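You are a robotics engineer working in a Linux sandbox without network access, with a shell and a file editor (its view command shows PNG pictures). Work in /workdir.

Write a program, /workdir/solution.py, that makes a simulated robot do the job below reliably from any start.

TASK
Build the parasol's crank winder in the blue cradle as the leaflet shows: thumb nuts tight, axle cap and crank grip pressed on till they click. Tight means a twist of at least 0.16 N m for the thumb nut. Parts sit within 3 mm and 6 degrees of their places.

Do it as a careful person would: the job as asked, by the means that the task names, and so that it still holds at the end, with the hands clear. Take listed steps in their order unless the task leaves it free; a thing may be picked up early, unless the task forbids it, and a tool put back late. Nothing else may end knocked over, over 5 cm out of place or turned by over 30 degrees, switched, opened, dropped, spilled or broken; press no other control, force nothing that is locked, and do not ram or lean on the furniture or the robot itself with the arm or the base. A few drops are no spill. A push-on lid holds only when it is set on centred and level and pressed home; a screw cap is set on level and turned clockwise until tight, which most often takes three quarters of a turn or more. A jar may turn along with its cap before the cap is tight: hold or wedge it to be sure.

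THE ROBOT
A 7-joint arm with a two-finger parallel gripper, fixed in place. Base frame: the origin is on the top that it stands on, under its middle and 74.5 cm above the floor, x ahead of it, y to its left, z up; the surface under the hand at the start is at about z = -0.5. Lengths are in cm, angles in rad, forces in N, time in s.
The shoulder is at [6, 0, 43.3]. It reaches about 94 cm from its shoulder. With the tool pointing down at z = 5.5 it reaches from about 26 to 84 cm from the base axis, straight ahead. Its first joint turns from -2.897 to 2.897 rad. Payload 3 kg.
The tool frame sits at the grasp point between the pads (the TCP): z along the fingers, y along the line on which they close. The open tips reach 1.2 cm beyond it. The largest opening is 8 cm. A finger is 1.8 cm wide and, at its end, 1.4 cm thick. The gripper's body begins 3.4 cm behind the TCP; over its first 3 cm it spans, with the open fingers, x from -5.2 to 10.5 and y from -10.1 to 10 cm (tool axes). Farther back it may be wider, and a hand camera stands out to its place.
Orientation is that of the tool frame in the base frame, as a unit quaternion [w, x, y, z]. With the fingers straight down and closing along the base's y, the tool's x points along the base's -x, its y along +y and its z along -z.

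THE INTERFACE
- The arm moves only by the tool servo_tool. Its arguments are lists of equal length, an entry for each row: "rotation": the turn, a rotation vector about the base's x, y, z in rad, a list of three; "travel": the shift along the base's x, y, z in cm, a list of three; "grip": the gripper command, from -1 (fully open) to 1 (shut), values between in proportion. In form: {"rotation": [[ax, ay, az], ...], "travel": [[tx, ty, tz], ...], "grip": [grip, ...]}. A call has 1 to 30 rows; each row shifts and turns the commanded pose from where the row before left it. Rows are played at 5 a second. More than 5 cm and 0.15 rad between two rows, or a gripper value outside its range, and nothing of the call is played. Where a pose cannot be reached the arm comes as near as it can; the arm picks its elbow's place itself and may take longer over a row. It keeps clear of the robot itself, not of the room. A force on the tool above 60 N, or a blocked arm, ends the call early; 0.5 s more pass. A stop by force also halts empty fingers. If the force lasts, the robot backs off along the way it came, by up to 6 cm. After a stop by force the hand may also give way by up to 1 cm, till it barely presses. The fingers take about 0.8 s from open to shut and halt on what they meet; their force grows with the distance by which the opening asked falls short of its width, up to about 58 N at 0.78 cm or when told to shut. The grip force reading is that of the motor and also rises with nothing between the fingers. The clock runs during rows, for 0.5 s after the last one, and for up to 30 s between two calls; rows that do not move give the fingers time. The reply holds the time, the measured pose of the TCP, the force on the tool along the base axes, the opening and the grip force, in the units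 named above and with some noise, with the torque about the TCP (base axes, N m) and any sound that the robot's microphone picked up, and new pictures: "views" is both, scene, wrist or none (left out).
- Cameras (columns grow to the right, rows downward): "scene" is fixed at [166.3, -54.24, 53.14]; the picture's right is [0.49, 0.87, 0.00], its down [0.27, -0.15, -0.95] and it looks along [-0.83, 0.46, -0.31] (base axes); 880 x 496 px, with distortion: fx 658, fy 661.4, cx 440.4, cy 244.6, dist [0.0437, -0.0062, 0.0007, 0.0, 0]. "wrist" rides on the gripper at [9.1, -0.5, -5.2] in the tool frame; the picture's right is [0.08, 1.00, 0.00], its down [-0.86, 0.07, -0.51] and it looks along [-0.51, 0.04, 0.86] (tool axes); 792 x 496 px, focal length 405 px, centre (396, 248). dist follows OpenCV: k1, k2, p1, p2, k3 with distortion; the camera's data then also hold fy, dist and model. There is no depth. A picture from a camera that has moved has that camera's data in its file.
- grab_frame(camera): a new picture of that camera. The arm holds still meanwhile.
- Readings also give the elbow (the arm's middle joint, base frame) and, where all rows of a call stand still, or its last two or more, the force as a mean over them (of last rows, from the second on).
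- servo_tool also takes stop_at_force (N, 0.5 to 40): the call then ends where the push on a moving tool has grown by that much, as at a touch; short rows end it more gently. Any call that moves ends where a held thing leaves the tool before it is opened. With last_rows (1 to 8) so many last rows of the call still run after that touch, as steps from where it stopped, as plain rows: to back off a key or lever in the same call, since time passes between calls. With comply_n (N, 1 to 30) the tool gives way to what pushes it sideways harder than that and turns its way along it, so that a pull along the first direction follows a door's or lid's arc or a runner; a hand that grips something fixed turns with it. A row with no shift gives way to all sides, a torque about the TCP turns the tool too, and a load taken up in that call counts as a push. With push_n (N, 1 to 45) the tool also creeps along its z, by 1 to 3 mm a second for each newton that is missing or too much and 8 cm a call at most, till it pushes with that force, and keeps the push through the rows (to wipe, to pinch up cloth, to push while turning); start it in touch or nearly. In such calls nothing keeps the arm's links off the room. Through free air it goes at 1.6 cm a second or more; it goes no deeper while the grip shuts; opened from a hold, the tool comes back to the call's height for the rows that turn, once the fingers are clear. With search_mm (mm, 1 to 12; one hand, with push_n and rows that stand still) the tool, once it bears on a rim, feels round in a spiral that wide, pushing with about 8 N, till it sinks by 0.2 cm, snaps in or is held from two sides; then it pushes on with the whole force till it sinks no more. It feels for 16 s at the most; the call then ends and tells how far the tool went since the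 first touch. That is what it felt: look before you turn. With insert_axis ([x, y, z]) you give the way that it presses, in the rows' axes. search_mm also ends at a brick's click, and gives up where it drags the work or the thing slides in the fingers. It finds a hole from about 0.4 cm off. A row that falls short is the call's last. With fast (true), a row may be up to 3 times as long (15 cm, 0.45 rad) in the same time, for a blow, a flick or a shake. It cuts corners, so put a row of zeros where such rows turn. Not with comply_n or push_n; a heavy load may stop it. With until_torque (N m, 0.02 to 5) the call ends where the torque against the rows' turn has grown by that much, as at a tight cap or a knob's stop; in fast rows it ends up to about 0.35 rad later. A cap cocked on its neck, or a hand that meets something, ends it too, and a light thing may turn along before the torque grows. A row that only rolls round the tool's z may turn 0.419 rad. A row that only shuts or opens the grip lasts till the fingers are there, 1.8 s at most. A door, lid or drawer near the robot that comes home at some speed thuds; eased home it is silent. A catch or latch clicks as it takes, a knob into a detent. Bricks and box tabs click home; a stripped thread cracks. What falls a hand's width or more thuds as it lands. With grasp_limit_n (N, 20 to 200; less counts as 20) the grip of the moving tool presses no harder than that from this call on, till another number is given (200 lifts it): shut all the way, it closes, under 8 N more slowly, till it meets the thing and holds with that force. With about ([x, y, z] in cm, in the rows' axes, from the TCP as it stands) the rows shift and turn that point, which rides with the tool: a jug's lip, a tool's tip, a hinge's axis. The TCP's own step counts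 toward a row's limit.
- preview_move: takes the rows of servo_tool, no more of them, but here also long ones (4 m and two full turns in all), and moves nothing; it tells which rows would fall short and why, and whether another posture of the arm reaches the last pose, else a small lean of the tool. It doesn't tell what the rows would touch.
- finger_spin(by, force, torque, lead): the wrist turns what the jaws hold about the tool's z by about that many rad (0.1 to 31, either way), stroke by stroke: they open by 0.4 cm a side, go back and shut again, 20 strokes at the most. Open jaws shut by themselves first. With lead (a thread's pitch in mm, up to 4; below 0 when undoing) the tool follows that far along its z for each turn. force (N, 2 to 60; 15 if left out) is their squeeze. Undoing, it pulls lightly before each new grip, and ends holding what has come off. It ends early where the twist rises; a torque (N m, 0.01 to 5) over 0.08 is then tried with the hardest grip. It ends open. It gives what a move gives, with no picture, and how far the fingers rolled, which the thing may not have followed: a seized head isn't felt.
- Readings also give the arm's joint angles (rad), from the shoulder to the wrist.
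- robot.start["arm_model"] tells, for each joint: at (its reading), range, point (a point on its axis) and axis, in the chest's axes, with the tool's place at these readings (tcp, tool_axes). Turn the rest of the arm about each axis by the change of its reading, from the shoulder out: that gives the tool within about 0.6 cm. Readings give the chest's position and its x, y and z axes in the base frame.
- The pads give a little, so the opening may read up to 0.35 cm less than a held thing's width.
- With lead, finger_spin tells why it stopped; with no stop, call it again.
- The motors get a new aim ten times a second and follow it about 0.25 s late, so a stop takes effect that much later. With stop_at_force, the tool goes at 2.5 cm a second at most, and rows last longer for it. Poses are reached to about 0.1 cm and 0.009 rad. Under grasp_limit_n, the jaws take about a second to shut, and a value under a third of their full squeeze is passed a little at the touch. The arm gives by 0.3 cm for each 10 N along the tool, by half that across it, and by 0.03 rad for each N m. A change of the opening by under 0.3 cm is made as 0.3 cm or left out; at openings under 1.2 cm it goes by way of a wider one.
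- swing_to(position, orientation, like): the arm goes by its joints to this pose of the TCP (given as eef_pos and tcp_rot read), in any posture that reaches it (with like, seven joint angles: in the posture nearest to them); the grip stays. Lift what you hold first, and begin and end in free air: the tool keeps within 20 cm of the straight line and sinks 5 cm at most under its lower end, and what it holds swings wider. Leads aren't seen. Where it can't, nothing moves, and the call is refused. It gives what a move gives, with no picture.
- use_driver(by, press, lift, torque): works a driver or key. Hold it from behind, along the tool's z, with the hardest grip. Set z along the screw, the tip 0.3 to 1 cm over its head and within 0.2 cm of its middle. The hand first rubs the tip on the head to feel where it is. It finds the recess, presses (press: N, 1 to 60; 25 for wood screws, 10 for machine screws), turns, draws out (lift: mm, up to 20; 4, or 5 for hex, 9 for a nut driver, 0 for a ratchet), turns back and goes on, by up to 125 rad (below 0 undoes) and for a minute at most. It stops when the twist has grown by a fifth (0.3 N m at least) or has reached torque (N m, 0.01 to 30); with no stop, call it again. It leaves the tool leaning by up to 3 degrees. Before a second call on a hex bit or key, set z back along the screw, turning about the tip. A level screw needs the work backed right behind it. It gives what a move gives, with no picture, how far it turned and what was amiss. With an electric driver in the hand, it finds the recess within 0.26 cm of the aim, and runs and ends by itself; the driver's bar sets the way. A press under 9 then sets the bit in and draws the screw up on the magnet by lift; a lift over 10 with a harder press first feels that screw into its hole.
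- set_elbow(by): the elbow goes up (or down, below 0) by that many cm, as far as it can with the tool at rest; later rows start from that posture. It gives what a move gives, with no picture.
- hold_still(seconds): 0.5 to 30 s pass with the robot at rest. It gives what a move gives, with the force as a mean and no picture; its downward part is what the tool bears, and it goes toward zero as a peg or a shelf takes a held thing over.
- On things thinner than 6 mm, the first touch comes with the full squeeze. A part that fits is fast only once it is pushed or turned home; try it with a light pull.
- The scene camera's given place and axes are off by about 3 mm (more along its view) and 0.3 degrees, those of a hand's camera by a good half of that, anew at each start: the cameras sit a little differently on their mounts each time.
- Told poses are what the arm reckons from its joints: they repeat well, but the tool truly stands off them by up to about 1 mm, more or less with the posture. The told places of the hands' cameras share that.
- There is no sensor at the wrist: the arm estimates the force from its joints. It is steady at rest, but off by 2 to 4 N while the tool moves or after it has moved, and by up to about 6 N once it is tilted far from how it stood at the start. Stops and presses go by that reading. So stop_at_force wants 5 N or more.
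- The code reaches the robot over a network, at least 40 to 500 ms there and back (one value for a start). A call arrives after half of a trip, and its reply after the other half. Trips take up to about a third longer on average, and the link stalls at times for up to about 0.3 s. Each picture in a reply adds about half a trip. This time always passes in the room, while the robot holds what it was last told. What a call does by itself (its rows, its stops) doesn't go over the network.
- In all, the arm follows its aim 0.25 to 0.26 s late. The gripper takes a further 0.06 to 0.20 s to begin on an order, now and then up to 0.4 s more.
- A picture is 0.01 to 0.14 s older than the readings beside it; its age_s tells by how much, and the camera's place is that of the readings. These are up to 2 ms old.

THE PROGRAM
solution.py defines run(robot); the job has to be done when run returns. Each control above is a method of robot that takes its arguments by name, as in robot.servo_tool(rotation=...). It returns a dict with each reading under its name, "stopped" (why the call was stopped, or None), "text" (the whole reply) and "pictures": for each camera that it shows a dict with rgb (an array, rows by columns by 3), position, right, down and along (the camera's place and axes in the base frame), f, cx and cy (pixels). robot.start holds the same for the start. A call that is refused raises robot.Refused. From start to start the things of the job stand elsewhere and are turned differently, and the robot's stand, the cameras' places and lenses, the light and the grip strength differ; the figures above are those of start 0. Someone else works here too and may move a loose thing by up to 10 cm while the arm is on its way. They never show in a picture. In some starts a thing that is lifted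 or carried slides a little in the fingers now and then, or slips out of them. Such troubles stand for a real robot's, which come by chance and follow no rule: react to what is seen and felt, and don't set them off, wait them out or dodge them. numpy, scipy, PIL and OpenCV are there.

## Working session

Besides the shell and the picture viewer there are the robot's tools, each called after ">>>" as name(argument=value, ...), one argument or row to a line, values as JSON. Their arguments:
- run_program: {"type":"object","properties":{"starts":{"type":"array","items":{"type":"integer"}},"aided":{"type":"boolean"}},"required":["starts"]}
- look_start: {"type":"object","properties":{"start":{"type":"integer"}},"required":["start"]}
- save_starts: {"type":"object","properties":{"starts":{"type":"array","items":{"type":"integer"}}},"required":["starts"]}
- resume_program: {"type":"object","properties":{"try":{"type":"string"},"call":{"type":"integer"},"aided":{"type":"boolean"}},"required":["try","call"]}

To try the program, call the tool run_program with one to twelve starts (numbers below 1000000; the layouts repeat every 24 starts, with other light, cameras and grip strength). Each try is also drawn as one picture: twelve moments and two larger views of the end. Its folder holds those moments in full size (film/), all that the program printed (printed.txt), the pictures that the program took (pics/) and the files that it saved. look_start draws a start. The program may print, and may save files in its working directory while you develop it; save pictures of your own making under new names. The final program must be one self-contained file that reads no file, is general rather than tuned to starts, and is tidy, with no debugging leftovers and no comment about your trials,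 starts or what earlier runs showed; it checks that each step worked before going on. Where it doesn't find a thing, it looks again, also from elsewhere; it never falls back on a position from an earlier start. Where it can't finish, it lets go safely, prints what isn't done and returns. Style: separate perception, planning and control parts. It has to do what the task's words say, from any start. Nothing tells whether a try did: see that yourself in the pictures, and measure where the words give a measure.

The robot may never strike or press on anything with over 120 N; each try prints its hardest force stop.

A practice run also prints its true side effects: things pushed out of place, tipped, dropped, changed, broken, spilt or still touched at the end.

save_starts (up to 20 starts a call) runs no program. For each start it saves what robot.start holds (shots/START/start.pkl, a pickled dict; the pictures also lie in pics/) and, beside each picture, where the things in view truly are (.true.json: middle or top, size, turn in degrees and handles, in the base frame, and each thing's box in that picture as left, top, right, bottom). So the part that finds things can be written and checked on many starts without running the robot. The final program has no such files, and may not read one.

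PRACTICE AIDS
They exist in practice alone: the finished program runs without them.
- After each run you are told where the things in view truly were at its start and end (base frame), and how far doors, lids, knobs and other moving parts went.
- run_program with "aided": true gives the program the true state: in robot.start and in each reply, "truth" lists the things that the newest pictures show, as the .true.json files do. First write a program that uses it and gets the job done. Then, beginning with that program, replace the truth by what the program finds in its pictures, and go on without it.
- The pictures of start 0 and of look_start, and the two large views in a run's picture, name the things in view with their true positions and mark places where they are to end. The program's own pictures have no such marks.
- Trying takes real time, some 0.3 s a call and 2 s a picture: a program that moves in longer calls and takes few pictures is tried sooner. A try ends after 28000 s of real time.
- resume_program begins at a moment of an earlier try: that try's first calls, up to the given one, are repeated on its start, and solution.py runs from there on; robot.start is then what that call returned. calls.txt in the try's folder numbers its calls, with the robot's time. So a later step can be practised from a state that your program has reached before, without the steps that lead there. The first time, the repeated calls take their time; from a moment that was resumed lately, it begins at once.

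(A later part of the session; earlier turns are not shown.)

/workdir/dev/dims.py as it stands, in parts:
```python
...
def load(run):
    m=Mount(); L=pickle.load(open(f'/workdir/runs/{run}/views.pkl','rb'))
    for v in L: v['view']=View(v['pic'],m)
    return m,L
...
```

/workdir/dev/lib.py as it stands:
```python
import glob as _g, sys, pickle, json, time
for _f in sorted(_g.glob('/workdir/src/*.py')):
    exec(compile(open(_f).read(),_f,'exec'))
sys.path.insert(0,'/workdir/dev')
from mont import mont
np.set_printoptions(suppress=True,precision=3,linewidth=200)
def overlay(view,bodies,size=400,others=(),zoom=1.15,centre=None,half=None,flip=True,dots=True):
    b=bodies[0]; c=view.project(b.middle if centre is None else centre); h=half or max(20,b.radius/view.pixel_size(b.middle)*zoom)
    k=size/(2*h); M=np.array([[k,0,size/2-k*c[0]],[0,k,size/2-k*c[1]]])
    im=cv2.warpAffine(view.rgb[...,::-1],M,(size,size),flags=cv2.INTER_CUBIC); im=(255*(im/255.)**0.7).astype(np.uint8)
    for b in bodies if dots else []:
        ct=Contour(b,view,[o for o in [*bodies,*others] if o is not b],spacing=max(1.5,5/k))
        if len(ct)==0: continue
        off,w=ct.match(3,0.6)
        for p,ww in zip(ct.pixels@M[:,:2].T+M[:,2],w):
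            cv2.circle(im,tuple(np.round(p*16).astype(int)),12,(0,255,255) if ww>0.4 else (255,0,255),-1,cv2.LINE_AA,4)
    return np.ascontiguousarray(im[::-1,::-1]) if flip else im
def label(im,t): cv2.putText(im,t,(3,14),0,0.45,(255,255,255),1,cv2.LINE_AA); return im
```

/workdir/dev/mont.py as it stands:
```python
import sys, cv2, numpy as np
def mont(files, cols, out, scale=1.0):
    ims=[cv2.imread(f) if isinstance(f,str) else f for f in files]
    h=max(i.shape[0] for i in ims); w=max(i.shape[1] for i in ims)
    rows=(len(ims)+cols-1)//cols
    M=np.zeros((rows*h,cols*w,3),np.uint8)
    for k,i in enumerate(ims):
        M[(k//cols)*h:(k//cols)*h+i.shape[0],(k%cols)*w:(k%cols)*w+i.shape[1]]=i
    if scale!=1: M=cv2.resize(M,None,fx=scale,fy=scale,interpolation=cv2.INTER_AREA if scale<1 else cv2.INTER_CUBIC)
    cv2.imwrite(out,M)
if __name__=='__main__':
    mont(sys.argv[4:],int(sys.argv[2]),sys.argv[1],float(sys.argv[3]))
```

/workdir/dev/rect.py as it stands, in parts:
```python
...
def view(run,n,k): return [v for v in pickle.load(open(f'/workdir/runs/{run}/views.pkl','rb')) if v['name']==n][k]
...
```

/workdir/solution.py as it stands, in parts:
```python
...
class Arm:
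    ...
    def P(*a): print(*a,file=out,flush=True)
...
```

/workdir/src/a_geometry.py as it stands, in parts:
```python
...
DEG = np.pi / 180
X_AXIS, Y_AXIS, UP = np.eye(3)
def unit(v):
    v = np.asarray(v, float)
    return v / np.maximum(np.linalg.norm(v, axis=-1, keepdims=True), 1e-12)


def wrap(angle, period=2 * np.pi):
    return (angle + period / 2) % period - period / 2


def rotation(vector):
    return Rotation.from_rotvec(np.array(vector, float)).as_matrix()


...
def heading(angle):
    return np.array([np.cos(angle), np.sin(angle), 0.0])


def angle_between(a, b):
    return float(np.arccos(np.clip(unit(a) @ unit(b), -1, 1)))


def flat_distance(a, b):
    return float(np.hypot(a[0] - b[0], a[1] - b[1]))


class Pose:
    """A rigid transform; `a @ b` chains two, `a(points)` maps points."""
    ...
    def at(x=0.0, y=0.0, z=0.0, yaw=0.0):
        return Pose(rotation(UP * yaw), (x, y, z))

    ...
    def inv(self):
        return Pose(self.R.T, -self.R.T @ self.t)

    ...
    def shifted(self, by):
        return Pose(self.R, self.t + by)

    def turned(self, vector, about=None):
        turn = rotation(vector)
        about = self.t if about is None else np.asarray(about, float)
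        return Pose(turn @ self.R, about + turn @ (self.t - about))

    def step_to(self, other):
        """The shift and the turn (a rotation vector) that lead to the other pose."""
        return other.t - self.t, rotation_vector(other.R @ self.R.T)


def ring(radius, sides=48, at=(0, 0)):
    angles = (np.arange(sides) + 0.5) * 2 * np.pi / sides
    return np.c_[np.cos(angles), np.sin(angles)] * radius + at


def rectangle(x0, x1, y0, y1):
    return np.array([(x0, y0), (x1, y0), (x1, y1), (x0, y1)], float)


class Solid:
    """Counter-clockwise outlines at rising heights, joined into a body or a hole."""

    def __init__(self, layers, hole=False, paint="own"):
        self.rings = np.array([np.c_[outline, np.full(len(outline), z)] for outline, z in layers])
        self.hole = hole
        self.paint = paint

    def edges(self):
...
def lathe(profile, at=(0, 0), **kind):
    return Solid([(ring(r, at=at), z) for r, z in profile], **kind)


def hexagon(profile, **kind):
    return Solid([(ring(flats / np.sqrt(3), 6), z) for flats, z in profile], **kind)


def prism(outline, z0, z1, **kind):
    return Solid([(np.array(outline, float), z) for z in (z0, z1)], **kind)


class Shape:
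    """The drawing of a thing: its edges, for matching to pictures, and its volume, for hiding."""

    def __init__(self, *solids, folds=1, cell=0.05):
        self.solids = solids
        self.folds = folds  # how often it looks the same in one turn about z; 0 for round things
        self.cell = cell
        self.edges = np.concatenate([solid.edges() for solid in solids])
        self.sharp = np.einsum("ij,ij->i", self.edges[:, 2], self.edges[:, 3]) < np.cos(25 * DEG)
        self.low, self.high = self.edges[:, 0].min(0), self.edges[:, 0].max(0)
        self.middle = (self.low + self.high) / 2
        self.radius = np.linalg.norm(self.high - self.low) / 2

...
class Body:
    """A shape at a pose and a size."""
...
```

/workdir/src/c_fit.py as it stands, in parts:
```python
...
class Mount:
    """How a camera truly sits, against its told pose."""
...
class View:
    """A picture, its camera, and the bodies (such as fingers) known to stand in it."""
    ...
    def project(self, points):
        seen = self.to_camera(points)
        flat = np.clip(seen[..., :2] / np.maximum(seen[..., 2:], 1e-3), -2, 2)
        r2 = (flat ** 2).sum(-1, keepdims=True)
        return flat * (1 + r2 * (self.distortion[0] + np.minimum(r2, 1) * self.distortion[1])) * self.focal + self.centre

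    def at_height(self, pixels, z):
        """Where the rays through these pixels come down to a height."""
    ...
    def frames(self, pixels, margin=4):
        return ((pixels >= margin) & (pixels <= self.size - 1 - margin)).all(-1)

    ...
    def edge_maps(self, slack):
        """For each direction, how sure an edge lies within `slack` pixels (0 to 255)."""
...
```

```bash
cd /workdir
cd dev && cat > d6.py <<'EOF'
from dims import *
import os, collections
S=sorted(int(s) for s in os.listdir('/workdir/shots'))
R=collections.defaultdict(list)
spots={'green winder case':[(-3,0,-2.75),(-3,1,-2.75)],'green hood':[(-3.5,1.5,1.55),(3.5,-1.8,1.55)],'brass bush':[(1,0,.7),(-1,0,.7),(0,1,.7),(0,-1,.7)],'cord spool':[(1.3,0,.8),(-1.3,0,.8)],'ratchet wheel':[(.85,0,.65),(-.85,0,.65),(0,.85,.65),(0,-.85,.65)],
'red pawl':[(0.55,-0.5,0.3),(1.1,.6,0.3),(0,.6,0.3)],'thumb nut':[(.7,0,.5),(-.7,0,.5)],'red axle cap':[(0,0,0.3)],'crank grip':[(0,0,0)],'crank arm':[(0,0,-.4),(1,0,-.4)],'wooden axle block':[(2,0,1.3),(-2,0,1.3),(0,1.7,1.3)]}
for s in S:
    d=pickle.load(open(f'/workdir/shots/{s}/start.pkl','rb')); t=json.load(open(f'/workdir/shots/{s}/pics/000_wrist.true.json'))['things']
    v=View(d['pictures']['wrist'],Mount()); im=np.log(cv2.GaussianBlur(v.rgb,(0,0),0.8)+8.)
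    for x in t:
        if 'box' not in x or x['name'] not in spots: continue
        p=v.project(Pose.at(*x['centre'],x['yaw']*DEG)(spots[x['name']]))
        if not v.frames(p,30).all() or p[:,1].max()>330: continue
        c=np.median([im[int(round(q[1])),int(round(q[0]))] for q in p],0); b=x['box']; 
        g=np.median(im[max(b[1]-40,0):b[3]+40,max(b[0]-40,0):b[2]+40].reshape(-1,3),0); e=c-g
        a,bb=e[0]-(e[1]+e[2])/2,(e[1]-e[2])*.866
        R[x['name']].append((np.degrees(np.arctan2(bb,a)),np.hypot(a,bb),e.mean()))
        R['table'].append((g[0]-(g[1]+g[2])/2,(g[1]-g[2])*.866,np.exp(g.mean())))
for k,v in R.items():
    print(f'{k:18s}',len(v),*[np.percentile(np.array(v)[:,i],[0,5,50,95,100]).round(2) for i in range(3)])
EOF
python3 d6.py
```

```text
cord spool         60 [-177.4  -141.36  -87.22   93.97  169.59] [0.   0.01 0.03 0.07 0.13] [-1.18 -1.05 -0.73 -0.33 -0.23]
table              755 [-0.23 -0.11  0.01  0.1   0.21] [-0.26 -0.08  0.    0.08  0.13] [ 56.64  80.77 105.66 138.7  159.82]
ratchet wheel      51 [33.4  35.26 43.71 51.51 56.56] [0.02 0.07 0.1  0.14 0.16] [-0.06  0.    0.26  0.49  0.52]
red pawl           71 [-21.62  -8.53   4.07  18.67  24.73] [0.37 0.64 0.91 1.24 1.71] [-1.64 -1.44 -0.73 -0.28 -0.11]
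green hood         42 [110.74 119.4  134.72 146.82 148.33] [0.22 0.23 0.41 0.55 0.6 ] [-0.67 -0.62 -0.43 -0.15 -0.09]
crank arm          88 [-166.15 -138.89   47.7   107.57  155.28] [0.   0.   0.03 0.08 0.15] [-0.91 -0.11  0.23  0.63  0.8 ]
thumb nut          112 [-175.79 -152.27  -97.37  137.78  168.35] [0.   0.01 0.03 0.06 0.15] [-1.72 -1.41 -0.84 -0.34 -0.12]
red axle cap       50 [-21.03 -13.16   2.08  20.34  23.97] [0.53 0.61 0.98 1.37 1.5 ] [-0.89 -0.78 -0.44 -0.14 -0.01]
crank grip         70 [-162.9  -145.06  -79.22   84.08  180.  ] [0.01 0.01 0.03 0.06 0.09] [-1.5  -1.31 -0.99 -0.55 -0.35]
green winder case  52 [103.71 116.13 131.81 146.02 153.32] [0.15 0.22 0.42 0.59 0.64] [-1.03 -0.87 -0.62 -0.21 -0.05]
wooden axle block  60 [23.54 29.44 37.57 43.65 46.25] [0.22 0.34 0.45 0.61 0.69] [-0.43 -0.31 -0.12  0.06  0.17]
brass bush         99 [40.83 43.63 47.8  54.12 64.32] [0.42 0.58 0.87 1.13 1.71] [-0.82 -0.64 -0.24  0.35  0.52]
```

```bash
cd /workdir && cat > src/b_parts.py <<'EOF'
# ======================================================================================
# Drawings of the parts, at nominal size; each stands on z = 0 as it does in the winder
# ======================================================================================

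PLATE_TOP = 0.8
AXLE_AT, PAWL_AT, STUDS_AT = (-0.6, 0.0), (3.0, 0.9), ((-5.6, 0.0), (5.6, 0.0))
CRANK_THROW = 5.2


def arc(radius, start, end, at=(0, 0), count=36):
    angles = np.linspace(start, end, count)
    return np.c_[np.cos(angles), np.sin(angles)] * radius + at


def bore(radius, mouth, z0, z1, at=(0, 0)):
    return lathe([(radius, z0), (radius, z1 - mouth + radius), (mouth, z1)], at, hole=True)


def pin(radius, z0, z1, at=(0, 0)):
    return lathe([(radius, z0), (radius, z1 - 0.1), (radius - 0.1, z1)], at)


def hex_hole(height):
    return hexagon([(1.11, 0), (1.11, height)], hole=True)


def cradle_stop(x0, x1, y0, y1, ramp):
    """A block whose inner side slopes back by `ramp` (x, y) toward its top."""
    foot, top = rectangle(x0, x1, y0, y1), rectangle(x0 + ramp[0], x1, y0 + ramp[1], y1)
    return [Solid([(side * foot, PLATE_TOP), (side * foot, 1.5), (side * top, 1.9)]) for side in (1, -1)]


def leaflet_panel(x0, x1, up0, up1):
    """A rectangle printed on the leaflet, given across and up its leaning face."""
    return Solid([(rectangle(x0, x1, y, y + 0.4), 0.1 + up * np.cos(LEAFLET_LEAN))
                  for up in (up0, up1) for y in [up * np.sin(LEAFLET_LEAN) - 0.05]])


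def finger_tip(y0, y1):
    corner = [(0.365 + 0.5 * np.cos(a), 0.66 + 0.5 * np.sin(a)) for a in np.arange(5) * 20 * DEG]
    return Solid([(rectangle(-x, x, y0, y1), z) for x, z in [(0.865, -0.6), *corner]])


CRADLE = Shape(
    prism(rectangle(-9.6, 9.6, -5.6, 5.6), 0, PLATE_TOP),
    *cradle_stop(3.9, 5.7, 2.85, 3.65, (0, 0.3)), *cradle_stop(-5.7, -3.9, 2.85, 3.65, (0, 0.3)),
    *cradle_stop(6.85, 7.65, -1.4, 1.4, (0.3, 0)),
    *[lathe([(0.4, PLATE_TOP), (0.36, PLATE_TOP + 0.06)], (x, y)) for x in (-8.7, 8.7) for y in (-4.7, 4.7)],
    folds=2, paint="blue")
CASE = Shape(
    prism(rectangle(-6.8, 6.8, -2.8, 2.8), 0, 1.3), prism(rectangle(-6.49, 6.49, -2.49, 2.49), 0.52, 1.3, hole=True),
    lathe([(1.35, 0.52), (1.35, 1.33)], AXLE_AT), bore(0.925, 1.045, 0.52, 1.33, AXLE_AT),
    *[lathe([(0.555, 0.52), (0.555, 5.0)], at) for at in STUDS_AT], *[pin(0.295, 5.0, 6.5, at) for at in STUDS_AT],
    prism(rectangle(2.12, 4.09, -1.1, 1.79), 0.52, 3.53), pin(0.295, 3.53, 4.68, PAWL_AT),
    *[lathe([(0.17, 3.53), (0.17, 4.1)], (x, -0.7)) for x in (2.4, 3.6)],
    paint="green")
HOOD = Shape(
    prism(rectangle(-6.8, 6.8, -2.8, 2.8), 0, 4.0), lathe([(1.395, 4.0), (1.395, 4.9)], AXLE_AT),
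    bore(0.92, 1.04, 0, 4.9, AXLE_AT), *[lathe([(0.39, 0), (0.39, 4.0)], at, hole=True) for at in STUDS_AT],
    prism([(1.5, -0.28), (2.85, -0.28), (2.85, -0.91), (4.1, 0), (2.85, 0.91), (2.85, 0.28), (1.5, 0.28)], 3.5, 4.01),
    paint="green")
BUSH = Shape(
    lathe([(0.78, 0), (0.9, 0.12), (0.9, 0.8), (1.25, 0.8), (1.25, 1.4)]), bore(0.635, 0.735, 0, 1.4),
    folds=0, paint="brass")
AXLE = Shape(hexagon([(1.04, 0), (1.04, 7.1)]), pin(0.4, 7.1, 8.2), folds=6, paint="steel")
BLOCK = Shape(
    prism(rectangle(-3, 3, -2.5, 2.5), 0, 2.6), lathe([(0.68, 0.4), (0.68, 2.6)], hole=True), folds=2, paint="wood")
SPOOL = Shape(
    lathe([(2.0, 0), (2.0, 0.25), (1.85, 0.25), (1.85, 1.35), (2.0, 1.35), (2.0, 1.6)]), hex_hole(1.6),
    folds=6, paint="black")
RATCHET = Shape(
    prism([radius * heading(k * 30 * DEG)[:2] for k in range(12) for radius in (1.75, 1.45)], 0, 0.7),
    lathe([(1.1, 0.7), (1.1, 1.3)]), hex_hole(1.3), folds=6, paint="cream")
PAWL = Shape(
    prism(np.r_[arc(0.76, -1.2, np.pi + 1.2), [(-0.275, -1.99), (0.275, -1.99)]], 0, 1.1),
    prism([(-1.84, 0.09), (-1.84, -0.09), (-0.6, -0.43), (-0.6, 0.43)], 0, 0.68), bore(0.325, 0.45, 0, 1.1),
    paint="red")
NUT = Shape(lathe([(1.11, 0.05), (1.11, 1.23), (1.04, 1.3)]), bore(0.33, 0.455, 0, 1.3), folds=0, paint="black")
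CRANK = Shape(
    prism(np.r_[arc(1.255, 0.66, 2 * np.pi - 0.66), arc(0.7, -np.pi / 2, np.pi / 2, (5.23, 0), 12)], 0, 1.0),
    pin(0.35, 1.0, 2.8, (CRANK_THROW, 0)), hex_hole(1.0), paint="steel")
CAP = Shape(lathe([(1.0, 0), (1.0, 1.17), (0.7, 1.5)]), folds=0, paint="red")
GRIP = Shape(
    lathe([(0.79, 0), (0.89, 0.1), (0.915, 1.75), (1.19, 2.65), (1.19, 3.1), (0.79, 3.5)]),
    lathe([(0.48, 0), (0.36, 0.12), (0.36, 1.9)], hole=True), folds=0, paint="black")

LEAFLET_LEAN = 32 * DEG
LEAFLET = Shape(
    Solid([(rectangle(-20, 20, y, y + 0.1), 0.1 + up * np.cos(LEAFLET_LEAN))
           for up in np.linspace(0, 29.7, 31) for y in [up * np.sin(LEAFLET_LEAN)]]),
    leaflet_panel(7.9, 18.6, 1.4, 7.4), cell=0.02, paint="white")
EOF
python3 - <<'EOF'
p='/workdir/src/b_parts.py'; s=open(p).read()
s=s[:s.index('LEAFLET = Shape(')]+'''LEAFLET = Shape(
    Solid([(rectangle(-20, 20, y, y + 1.0), 0.1 + up * np.cos(LEAFLET_LEAN))
           for up in np.linspace(0, 29.7, 31) for y in [up * np.sin(LEAFLET_LEAN)]]),
    leaflet_panel(7.9, 18.6, 1.4, 7.4), cell=0.2, paint="white")

FINGER = Shape(
    finger_tip(-0.03, 0.895), finger_tip(0.895, 1.38),
    Solid([(rectangle(-1.13, 1.13, 1.78, 2.55), -2.6), (rectangle(-0.83, 0.83, 0.79, 1.54), -0.6)]))
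'''
open(p,'w').write(s)
p='/workdir/src/a_geometry.py'; s=open(p).read()
s=s.replace('def __init__(self, layers, hole=False, paint="own"):','def __init__(self, layers, hole=False):').replace('        self.hole = hole\n        self.paint = paint\n','        self.hole = hole\n')
s=s.replace('def __init__(self, *solids, folds=1, cell=0.05):\n        self.solids = solids\n','def __init__(self, *solids, folds=1, paint=None, cell=0.05):\n        self.solids = solids\n        self.paint = paint\n')
open(p,'w').write(s)
import re
p='/workdir/dev/params.py'; s=open(p).read(); s=re.sub(r",paint='\w+'",'',s); open(p,'w').write(s)
EOF
cat > src/e_plan.py <<'EOF'
# ======================================================================================
# Planning: reach, clearance and routes
# ======================================================================================


class Trouble(Exception):
    """A step did not work out."""


def pointing_down(yaw):
    """The tool's axes with the fingers down and the camera on the side given by `yaw`."""
    return np.c_[heading(yaw), np.cross(-UP, heading(yaw)), -UP]


class Kinematics:
    """The arm's reach, with its elbow up."""

    def __init__(self, start):
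        model = start["arm_model"]
        points = np.array(model["point"])
        self.shoulder = points[0] + start["chest position"]
        self.upper, self.fore, self.offset = (np.linalg.norm(points[b] - points[a]) for a, b in ((1, 3), (3, 4), (5, 6)))
        self.hand = np.linalg.norm(model["tcp"] - points[6])
        self.crook = angle_between(points[4] - points[3], model["axis"][4])
        self.range = np.array(model["range"])
        self.mid_turn = np.pi - self.range[6].mean()

    def polar(self, point):
        x, y = np.asarray(point)[:2] - self.shoulder[:2]
        return np.arctan2(y, x), np.hypot(x, y)

    def solve(self, poses):
        """For each tool pose: its slack to the nearest limit (1 is ample, below 0 out of reach), wrist and elbow."""
        axes, tcp = np.array([p.R for p in poses]), np.array([p.t for p in poses])
        along = axes[:, :, 2]
        flange = tcp - self.hand * along - self.shoulder
        hinge = unit(np.cross(UP, flange))
        for _ in range(4):
            out = unit(np.cross(along, hinge))
            wrist = flange - self.offset * out
            radial, span = unit(wrist * (1, 1, 0)), np.linalg.norm(wrist, axis=1)
            lateral = np.cross(UP, radial)
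            opening = (self.upper ** 2 + span ** 2 - self.fore ** 2) / (2 * self.upper * span)
            pitch = np.arccos(wrist[:, 2] / span) - np.arccos(np.clip(opening, -1, 1))
            elbow = self.upper * (radial * np.sin(pitch)[:, None] + UP * np.cos(pitch)[:, None])
            dip = np.arctan2(((wrist - elbow) * radial).sum(1), (wrist - elbow)[:, 2]) + self.crook
            forearm = radial * np.sin(dip)[:, None] + UP * np.cos(dip)[:, None]
            hinge = np.cross(forearm, along)
            hinge = unit(hinge * np.sign((hinge * lateral).sum(1))[:, None] + 0.02 * lateral)
        twist = np.arccos(np.clip((hinge * lateral).sum(1), -1, 1))
        bend = np.arctan2((np.cross(forearm, along) * hinge).sum(1), (forearm * along).sum(1))
        roll = np.arctan2((axes[:, :, 1] * out).sum(1), -(axes[:, :, 0] * out).sum(1))
        slack = np.min([
            (self.upper + self.fore - 0.15 - span) / 3,
            (span - 23) / 3,
            (bend - self.range[5, 0] - 0.05) / 0.3,
            (1.35 - twist) / 0.3,
            (np.ptp(self.range[6]) / 2 - 0.1 - np.abs(wrap(roll - self.range[6].mean()))) / 0.4,
            (self.range[0, 1] - 0.1 - np.abs(np.arctan2(wrist[:, 1], wrist[:, 0]))) / 0.3], axis=0)
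        return np.minimum(slack, 1), wrist + self.shoulder, elbow + self.shoulder

    def unroll(self, pose):
        """A tool pose as bearing, radius, height, turn and two leans, which the joints can blend."""
        bearing, radius = self.polar(pose.t)
        lean = unit(np.cross(-UP, pose.axis)) * angle_between(-UP, pose.axis)
        side = rotation(-lean) @ pose.R[:, 0]
        turn = self.mid_turn + wrap(np.arctan2(side[1], side[0]) - bearing - self.mid_turn)
        return np.array([bearing, radius, pose.t[2], turn, *(rotation(-UP * bearing) @ lean)[:2]])

    def roll_up(self, values):
        bearing, radius, z, turn = values[:4]
        lean = rotation(UP * bearing) @ (*values[4:], 0)
        return Pose(rotation(lean) @ pointing_down(bearing + turn), [*(self.shoulder + radius * heading(bearing))[:2], z])

    def blend(self, stops):
        """Closely spaced poses along the stops (as given by unroll)."""
        poses = []
        for a, b in zip(stops, stops[1:]):
            bearing, radius, z, turn = np.abs(b - a)[:4]
            travel = np.linalg.norm([bearing * max(a[1], b[1]), radius, z])
            count = int(max(travel / 3, (bearing + turn + np.linalg.norm((b - a)[4:])) / 0.13)) + 1
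            poses += [self.roll_up(a + (b - a) * k / count) for k in range(1, count + 1)]
        return poses


def skin(x0, x1, y0, y1, z0, z1, step):
    """Points all over a box's faces."""
    marks = [np.linspace(a, b, int(np.ceil((b - a) / step)) + 1) for a, b in ((x0, x1), (y0, y1), (z0, z1))]
    grid = np.stack(np.meshgrid(*marks, indexing="ij"), -1)
    outer = np.ones(grid.shape[:3], bool)
    outer[1:-1, 1:-1, :-1] = False
    return grid[outer]


HAND_POINTS = np.concatenate([
    skin(-2.1, 2.1, -10.1, 10.1, -4.0, -3.4, 0.6), skin(-2.8, 2.8, -10.2, 10.2, -10.5, -6.0, 1.5),
    skin(-5.2, -3.0, -1.9, 1.9, -8.0, -4.4, 0.7), skin(2.5, 7.5, -1.0, 1.0, -7.0, -6.5, 0.7),
    skin(6.6, 11.4, -2.2, 2.2, -8.0, -4.4, 0.8), [(*xy, z) for xy in ring(5.0, 16) for z in (-12, -16, -21, -27)],
    [(*xy, -11.5) for xy in ring(8.5, 24)]])
FINGER_POINTS = np.concatenate([
    skin(-0.5, 0.5, 0, 1.4, 1.0, 1.17, 0.35), skin(-0.88, 0.88, 0, 1.45, -0.6, 0.85, 0.4),
    skin(-1.0, 1.0, 1.2, 2.1, -1.6, -1.5, 0.45), skin(-1.1, 1.1, 1.3, 2.7, -3.4, -2.5, 0.5)])


def hand_points(opening):
    finger = FINGER_POINTS + (0, opening / 2, 0)
    return np.concatenate([HAND_POINTS, finger, finger * (1, -1, 1)])


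class Relief:
    """A height map of what stands on the table, to keep the hand clear of it."""

    CELL = 0.125
    CORNER = np.array([-70.0, -112.0])
    SIZE = (1440, 1792)
    MARGINS = (0.125, 0.25, 0.5, 1.0, 2.0)
    PLATFORM = Shape(prism(rectangle(-21, 15.6, -14, 21.5), 0, 10.5))
    WALL = Shape(prism(rectangle(-150, 150, 21, 150), 0, 200))

    def __init__(self, table, bodies):
        self.table = table
        heights = np.zeros(self.SIZE, np.int16)
        walls = [Body(self.WALL, b.pose, b.scale) for b in bodies if b.shape is LEAFLET]
        slabs = [body(solid.rings[k:k + 2]).reshape(-1, 3)
                 for body in [*bodies, *walls, Body(self.PLATFORM, Pose())]
                 for solid in body.shape.solids if not solid.hole for k in range(len(solid.rings) - 1)]
        for slab in sorted(slabs, key=lambda s: s[:, 2].max()):
            corners = np.round(((slab[:, :2] - self.CORNER) / self.CELL - 0.5) * 8).astype(np.int32)
            cv2.fillConvexPoly(heights, cv2.convexHull(corners[:, ::-1].copy()),
                               int(100 * (slab[:, 2].max() - table)), shift=3)
        self.layers = []
        for margin in self.MARGINS:
            disc = cv2.getStructuringElement(cv2.MORPH_ELLIPSE, (2 * round(margin / self.CELL) + 1,) * 2)
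            self.layers.append(cv2.dilate(heights, disc))

    def clearance(self, points):
        """The margin that each set of points keeps to the things (0 where it touches them or the table)."""
        cells = np.clip(((points[..., :2] - self.CORNER) / self.CELL).astype(int), 0, np.array(self.SIZE) - 1)
        cells, above = cells[..., 0] * self.SIZE[1] + cells[..., 1], 100 * (points[..., 2] - self.table)
        kept = np.zeros(points.shape[:-2])
        for margin, layer in zip(self.MARGINS, self.layers):
            ground = layer.take(cells)
            kept[(above > np.where(ground > 0, ground + 100 * (margin - self.MARGINS[0]), 5)).all(-1)] = margin
        return kept


class Planner:
    """Chooses poses and routes that the arm reaches without touching anything."""

    def __init__(self, start):
        self.kinematics = Kinematics(start)

    def assess(self, poses, relief, points):
        """For each tool pose, the arm's slack and the clearance of `points` (tool frame) and of the arm."""
        slack, wrist, elbow = self.kinematics.solve(poses)
        clearance = np.zeros(len(poses))
        girth = np.r_[np.c_[ring(6.0, 8), np.zeros(8)], np.c_[ring(4.5, 8), np.full(8, -4.5)], [-6.0 * UP]]
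        for k in np.flatnonzero(slack >= 0):
            forearm = wrist[k] + np.array([0, 0.2, 0.4])[:, None, None] * (elbow[k] - wrist[k]) + girth
            clearance[k] = relief.clearance(np.r_[poses[k](points), forearm.reshape(-1, 3)])
        return slack, clearance

    def routes(self, start, goal, relief, points):
        """Ways from one tool pose to another, up, across and down, lowest first."""
        a, b = self.kinematics.unroll(start), self.kinematics.unroll(goal)
        at_ends = [min(relief.clearance(pose(points)), 0.25) for pose in (start, goal)]
        if flat_distance(start.t, goal.t) < 15:
            direct = self.kinematics.blend([a, b])
            if self.assess(direct, relief, points)[1].min() >= 1:
                yield direct
        for rise, tucked in itertools.product((0, 3, 6, 10, 15, 21, 28, 36), (False, True)):
            over_a, over_b = a.copy(), b.copy()
            for over in (over_a, over_b):
                over[2] = max(min(a[2], b[2]) + rise, over[2])
                if tucked:
                    over[1], over[4:] = np.clip(over[1], 34, 68), 0
            legs = [self.kinematics.blend(stops) for stops in ([a, over_a], [over_a, over_b], [over_b, b])]
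            needs = (at_ends[0], 2, at_ends[1])
            checks = (self.assess(leg, relief, points) for leg in legs)
            if all(slack.min() >= -0.05 and clearance[slack >= 0].min(initial=2) >= need
                   for (slack, clearance), need in zip(checks, needs)):
                yield [pose for leg in legs for pose in leg]

    def viewpoints(self, target, distance, camera, relief, points, side=None, avoid=(), lowest=0.0, slant=32 * DEG):
        """Tool poses, best first, that show a point from about a distance and from a side (a yaw)."""
        bearing = self.kinematics.polar(target)[0]
        poses, costs = [], []
        for turn, lean, off_axis, stretch in itertools.product(
                np.arange(70, 381, 15) * DEG, np.array([0, 15, 30, -15]) * DEG,
                np.array([12, 22, 32, 42]) * DEG, (1, 1.2, 1.5, 1.9, 2.5)):
            axes = rotation(-heading(bearing + np.pi / 2) * lean) @ pointing_down(bearing + turn)
            sight = axes @ (-np.sin(off_axis), 0, np.cos(off_axis))
            pose = Pose(axes, target - sight * distance * stretch - axes @ camera.t)
            if pose.t[2] < relief.table + lowest:
                continue
            cost = 3 * abs(lean) + 2 * abs(angle_between(sight, -UP) - slant) + 3 * np.log(stretch)
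            cost += 0 if side is None else 0.5 * abs(wrap(bearing + turn - side))
            cost += sum(4 * max(0, 40 * DEG - angle_between(sight, target - eye)) for eye in avoid)
            poses.append(pose), costs.append(cost)
        for k in np.argsort(costs):
            slack, clearance = self.assess([poses[k]], relief, points)
            if slack[0] > 0.25 and clearance[0] >= 2:
                yield poses[k]
EOF
cat > src/g_control.py <<'EOF'
# ======================================================================================
# Control
# ======================================================================================

FULL_OPENING = 8.0


class Arm:
    """Drives the tool through poses and keeps its latest readings."""

    def __init__(self, robot):
        self.robot = robot
        self.mount = Mount()
        self._read(robot.start)
        self.aim = self.pose
        self.width = self.opening
        self.camera = self.pose.inv @ self.look().told

    def _read(self, reply):
        self.reply = reply
        w, x, y, z = reply["tcp_rot"]
        self.pose = Pose(Rotation.from_quat([x, y, z, w]).as_matrix(), reply["eef_pos"])
        self.opening = reply["opening"]
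        self.force = np.array(reply.get("mean force", reply["contact_force"]), float)
        return reply

    def _rows(self, poses, stride=4.5):
        """Rows of shifts and turns that lead the commanded pose through these poses."""
        rows = []
        for a, b in zip([self.aim, *poses], poses):
            shift, turn = a.step_to(b)
            count = int(max(np.linalg.norm(shift) / stride, np.linalg.norm(turn) / 0.145)) + 1
            rows += [(shift / count, turn / count)] * count
        return rows

    def _arguments(self, rows):
        return dict(travel=[shift.tolist() for shift, _ in rows], rotation=[turn.tolist() for _, turn in rows],
                    grip=[float(np.clip(1 - 2 * self.width / FULL_OPENING, -1, 1))] * len(rows))

    def reaches(self, poses):
        """Whether the robot's own check finds all of these poses in reach, one after the other."""
        poses = poses[::-1][::len(poses) // 30 + 1][::-1]
        rows = [a.step_to(b) for a, b in zip([self.aim, *poses], poses)]
        return "would fall short" not in self.robot.preview_move(**self._arguments(rows))["text"]

    def follow(self, poses, stride=4.5, rest=0, **options):
        """Moves through the poses; gives why it was stopped, or None."""
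        rows = self._rows(poses, stride) + [(np.zeros(3), np.zeros(3))] * rest
        for first in range(0, len(rows), 30):
            stopped = self._read(self.robot.servo_tool(**self._arguments(rows[first:first + 30]), **options))["stopped"]
            if stopped:
                self.aim = self.pose
                return stopped
        self.aim = poses[-1]
        return None

    def settle(self, pose, within=0.03, tries=4):
        """Nudges the tool until its measured pose is the one asked."""
        for _ in range(tries):
            shift, turn = self.pose.step_to(pose)
            if np.linalg.norm(shift * (1, 1, 0.5)) < within and np.linalg.norm(turn) < 0.006:
                break
            self.follow([self.aim.shifted(0.8 * shift).turned(0.8 * turn)])
        self.aim = pose

    def set_width(self, width, force=200):
        self.width = min(width, FULL_OPENING)
        self.follow([self.aim], grasp_limit_n=force)
        return self.opening

    def look(self):
        """A wrist picture."""
        picture = self.robot.grab_frame(camera="wrist")["pictures"]["wrist"]
        fingers = [Body(FINGER, self.pose @ Pose.at(yaw=yaw) @ Pose.at(y=self.opening / 2)) for yaw in (0, np.pi)]
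        return View(picture, self.mount, self.pose, fingers)

    def look_from_afar(self):
        """A picture of the fixed camera."""
        return View(self.robot.grab_frame(camera="scene")["pictures"]["scene"], Mount())
EOF
cat > src/d_find.py <<'EOF'
# ======================================================================================
# Perception: finding things on the table
# ======================================================================================

HUES = {  # hue from, hue to (degrees), least saturation
    "red": (-35, 29, 0.3), "wood": (18, 52, 0.18), "brass": (35, 72, 0.35),
    "green": (95, 165, 0.16), "blue": (-175, -100, 0.2)}


def paint_masks(view):
    """For each paint, how much each pixel looks like it, judged against the grey of the table."""
    colour = np.log(cv2.GaussianBlur(view.rgb, (0, 0), 0.8) + np.float32(8))
    tint = cv2.transform(colour, np.array([[1, -0.5, -0.5], [0, 0.866, -0.866], [1 / 3] * 3], np.float32))
    coarse = np.ascontiguousarray(tint[4::8, 4::8])
    grey = np.zeros(2)
    for reach in (0.35, 0.2, 0.12):
        plain = np.linalg.norm(coarse[..., :2] - grey, axis=2) < reach
        grey = np.median(coarse[plain][:, :2], axis=0) if plain.any() else grey
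    chroma = tint[..., :2] - grey.astype(np.float32)
    hue, saturation = np.arctan2(chroma[..., 1], chroma[..., 0]) / DEG, np.linalg.norm(chroma, axis=2)
    masks = {paint: (hue > low) & (hue < high) & (saturation > least) for paint, (low, high, least) in HUES.items()}
    lightness = tint[..., 2] - cv2.resize(ndimage.median_filter(coarse[..., 2], 13), tuple(view.size))
    masks["black"] = np.clip(-lightness / 0.35 - 0.4, 0, 1) * (saturation < 0.2)
    masks["cream"] = masks["steel"] = np.clip(view.edge_maps(2).max(0) / 200, 0, 1) * (saturation < 0.25)
    return {paint: (255 * mask).astype(np.uint8) for paint, mask in masks.items()}
EOF
cat > dev/build.py <<'EOF'
import glob,sys
parts=[open(f).read().rstrip('\n') for f in sorted(glob.glob('/workdir/src/*.py'))]
s='\n\n\n'.join(parts)+'\n'
for f in sys.argv[1:]: s+='\n\n'+open(f'/workdir/dev/{f}.py').read()
compile(s,'solution.py','exec')
open('/workdir/solution.py','w').write(s)
EOF
cat > dev/rec.py <<'EOF'
# ---- development recorder ----
import pickle as _pk, time as _tm, sys as _sys, traceback as _tb
class _Rec:
    def __init__(s,robot):
        s._r=robot; s.start=robot.start; s.Refused=robot.Refused; s.calls=[('start',{},s._strip(robot.start))]; s.f=open('calls_log.txt','w'); s.truth=robot.start.get('truth'); s.n=0; s.np=0
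    def _strip(s,r):
        r=dict(r); r['pictures']={k:{**p,'rgb':cv2.imencode('.png',p['rgb'],[cv2.IMWRITE_PNG_COMPRESSION,1])[1]} for k,p in (r.get('pictures') or {}).items()}; return r
    def __getattr__(s,name):
        fn=getattr(s._r,name)
        def call(**kw):
            r=fn(**kw); s.calls.append((name,kw,s._strip(r))); s.truth=r.get('truth') or s.truth
            if name=='grab_frame': s.np+=1
            if 'eef_pos' in r:
                s.n+=1
                opt={k:v for k,v in kw.items() if k not in('travel','rotation','grip')}
                extra=[l for l in r['text'].split('\n') if l.split(':')[0] not in ('time','eef_pos','tcp_rot','contact_force','mean force','wrist_torque','opening','gripper_force','joint angles','elbow','chest position','chest axes',"joints allow a turn about the tool's z of")]
                print(s.n,name[:6],r['time'],np.sum(kw['travel'],0).round(2).tolist() if 'travel' in kw else '',opt or '','->',r['eef_pos'],'F',r.get('mean force',r['contact_force']),'Tz',r['wrist_torque'][2],'op',r['opening'],r['gripper_force'],*extra,file=s.f,flush=True)
            elif name=='preview_move' and 'short' in r['text']: print('  preview',r['text'],file=s.f,flush=True)
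            elif name=='grab_frame': print('  pic',s.np,kw['camera'],file=s.f,flush=True)
            return r
        return call
_run=run
def run(robot):
    global REC
    REC=_Rec(robot); keep=_sys.stdout; _sys.stdout=open('log.txt','w',buffering=1); t0=_tm.time(); c0=_tm.process_time()
    np.set_printoptions(suppress=True,precision=3,linewidth=200)
    try: _run(REC)
    except BaseException: _tb.print_exc(file=_sys.stdout)
    print('real %.0f cpu %.0f pics %d'%(_tm.time()-t0,_tm.process_time()-c0,REC.np))
    _sys.stdout=keep
    _pk.dump(REC.calls,open('calls.pkl','wb'))
    print(''.join(open('log.txt').readlines()[-2:])[-250:])
EOF
cat >> dev/lib.py <<'EOF'
def shot(s):
    d=pickle.load(open(f'/workdir/shots/{s}/start.pkl','rb'))
    t=json.load(open(f'/workdir/shots/{s}/pics/000_scene.true.json'))['things']; return d,t
EOF
cd dev && cat > d7.py <<'EOF'
from lib import *
import os,collections
S=sorted(int(s) for s in os.listdir('/workdir/shots')); LF={}; TH={}
for s in S:
    for c in ('scene','wrist'):
        t=json.load(open(f'/workdir/shots/{s}/pics/000_{c}.true.json'))['things']
        for x in t:
            if x['name']=='leaflet': LF.setdefault(s%24,[]).append(x)
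        if len(t)>len(TH.get(s%24,[])) and all(x['tilt'] in(0,83) for x in t): TH[s%24]=t
for k in range(24):
    if k in LF and not any(x['name']=='leaflet' for x in TH[k]): TH[k].append(LF[k][0])
pickle.dump(TH,open('/workdir/dev/layouts.pkl','wb'))
C=collections.defaultdict(list)
for s in S:
    d,t=shot(s); v=View(d['pictures']['scene'],Mount()); m=paint_masks(v)['blue']
    n,lab,st,cen=cv2.connectedComponentsWithStats(m); P=v.at_height(cen[1:],0.3); r=np.hypot(P[:,0]-6,P[:,1])
    k=np.argmax(st[1:,4]*(r<80)*(r>25)); C[s%24].append(P[k])
for k in range(24):
    c=np.median(C[k],0); line=f'{k} {len(TH[k])} cradle {c[:2].round(0)} r={np.hypot(c[0]-6,c[1]):.0f} spread {np.abs(C[k]-c).max():.0f}'
    if k in LF:
        lf=LF[k][0]; T=Pose.at(*lf['centre'][:2],0,lf['yaw']*DEG)@Pose.at(y=-lf['size'][1]/2); Q=T.inv([x['centre'] for x in TH[k] if x['name']!='leaflet'])
        line+=f" w={sorted(set(x['size'][0] for x in LF[k]))} in leaflet: cradle {T.inv(c)[:2].round(0)} parts {Q.min(0)[:2].round(0)} {Q.max(0)[:2].round(0)} robot {T.inv([6,0,0])[:2].round(0)}"
    print(line)
EOF
python3 d7.py
```

```text
0 15 cradle [59. 12.] r=54 spread 2 w=[40.0] in leaflet: cradle [ -1. -21.] parts [-30. -33.] [26.  3.] robot [-53. -35.]
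1 15 cradle [48. 15.] r=45 spread 1 w=[40.9] in leaflet: cradle [ -8. -22.] parts [-30. -43.] [33.  6.] robot [ 36. -30.]
2 15 cradle [ 17. -49.] r=50 spread 2 w=[44.0] in leaflet: cradle [ -4. -22.] parts [-28. -39.] [27. -4.] robot [-51. -39.]
3 15 cradle [47. 21.] r=47 spread 2 w=[45.3] in leaflet: cradle [ -1. -20.] parts [-35. -39.] [35. -0.] robot [ 41. -41.]
4 15 cradle [50. 22.] r=49 spread 1 w=[38.8] in leaflet: cradle [  3. -22.] parts [-35. -47.] [27. -6.] robot [-40. -45.]
5 15 cradle [ 49. -20.] r=47 spread 1 w=[45.3] in leaflet: cradle [  2. -20.] parts [-29. -39.] [35. -1.] robot [-42. -38.]
6 15 cradle [52. 25.] r=52 spread 2 w=[43.9] in leaflet: cradle [  0. -21.] parts [-36. -44.] [ 32. -10.] robot [-47. -43.]
7 15 cradle [31. 36.] r=44 spread 2 w=[42.9] in leaflet: cradle [  0. -19.] parts [-24. -41.] [32.  6.] robot [-44. -15.]
8 15 cradle [51. 28.] r=53 spread 1 w=[42.2] in leaflet: cradle [  6. -21.] parts [-24. -37.] [43. -1.] robot [ 57. -34.]
9 15 cradle [58. 12.] r=54 spread 1 w=[41.9] in leaflet: cradle [ -1. -22.] parts [-43. -40.] [29.  0.] robot [-50. -45.]
10 15 cradle [58. 24.] r=57 spread 2 w=[39.0] in leaflet: cradle [ -9. -22.] parts [-40. -36.] [17. -5.] robot [-63. -40.]
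11 15 cradle [ 49. -32.] r=54 spread 1 w=[43.7] in leaflet: cradle [ -1. -22.] parts [-41. -36.] [21. -5.] robot [-53. -31.]
12 15 cradle [ 50. -22.] r=49 spread 1 w=[40.4] in leaflet: cradle [ -1. -20.] parts [-34. -38.] [32. -5.] robot [-49. -26.]
13 15 cradle [45. 22.] r=45 spread 1 w=[43.9] in leaflet: cradle [  4. -20.] parts [-28. -39.] [36. -0.] robot [-38. -37.]
14 15 cradle [ 29. -48.] r=54 spread 2 w=[39.2] in leaflet: cradle [ -5. -23.] parts [-34. -41.] [25. -8.] robot [-57. -36.]
15 15 cradle [39. 17.] r=37 spread 1 w=[41.2] in leaflet: cradle [ -4. -20.] parts [-36. -37.] [34.  4.] robot [-40. -30.]
16 15 cradle [46. 33.] r=52 spread 1 w=[39.7] in leaflet: cradle [  0. -21.] parts [-33. -36.] [30.  5.] robot [-48. -39.]
17 15 cradle [31. 35.] r=43 spread 2 w=[43.8] in leaflet: cradle [ -5. -17.] parts [-36. -33.] [33.  6.] robot [ 36. -32.]
18 15 cradle [53. 14.] r=49 spread 1 w=[42.9] in leaflet: cradle [  1. -17.] parts [-37. -44.] [32.  1.] robot [-42. -41.]
19 15 cradle [ 49. -13.] r=45 spread 1 w=[43.1] in leaflet: cradle [ -4. -20.] parts [-37. -34.] [27. -4.] robot [-45. -39.]
20 15 cradle [50. 21.] r=49 spread 1 w=[41.5] in leaflet: cradle [ -1. -21.] parts [-36. -39.] [31. -6.] robot [ 45. -37.]
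21 15 cradle [ 43. -28.] r=46 spread 2 w=[41.2] in leaflet: cradle [  4. -22.] parts [-20. -39.] [41. -6.] robot [-39. -37.]
22 15 cradle [ 56. -20.] r=54 spread 1 w=[44.8] in leaflet: cradle [  3. -21.] parts [-36. -44.] [33. -4.] robot [-49. -34.]
23 15 cradle [51.  8.] r=46 spread 2 w=[43.4] in leaflet: cradle [  3. -18.] parts [-29. -39.] [36.  2.] robot [-42. -29.]
```

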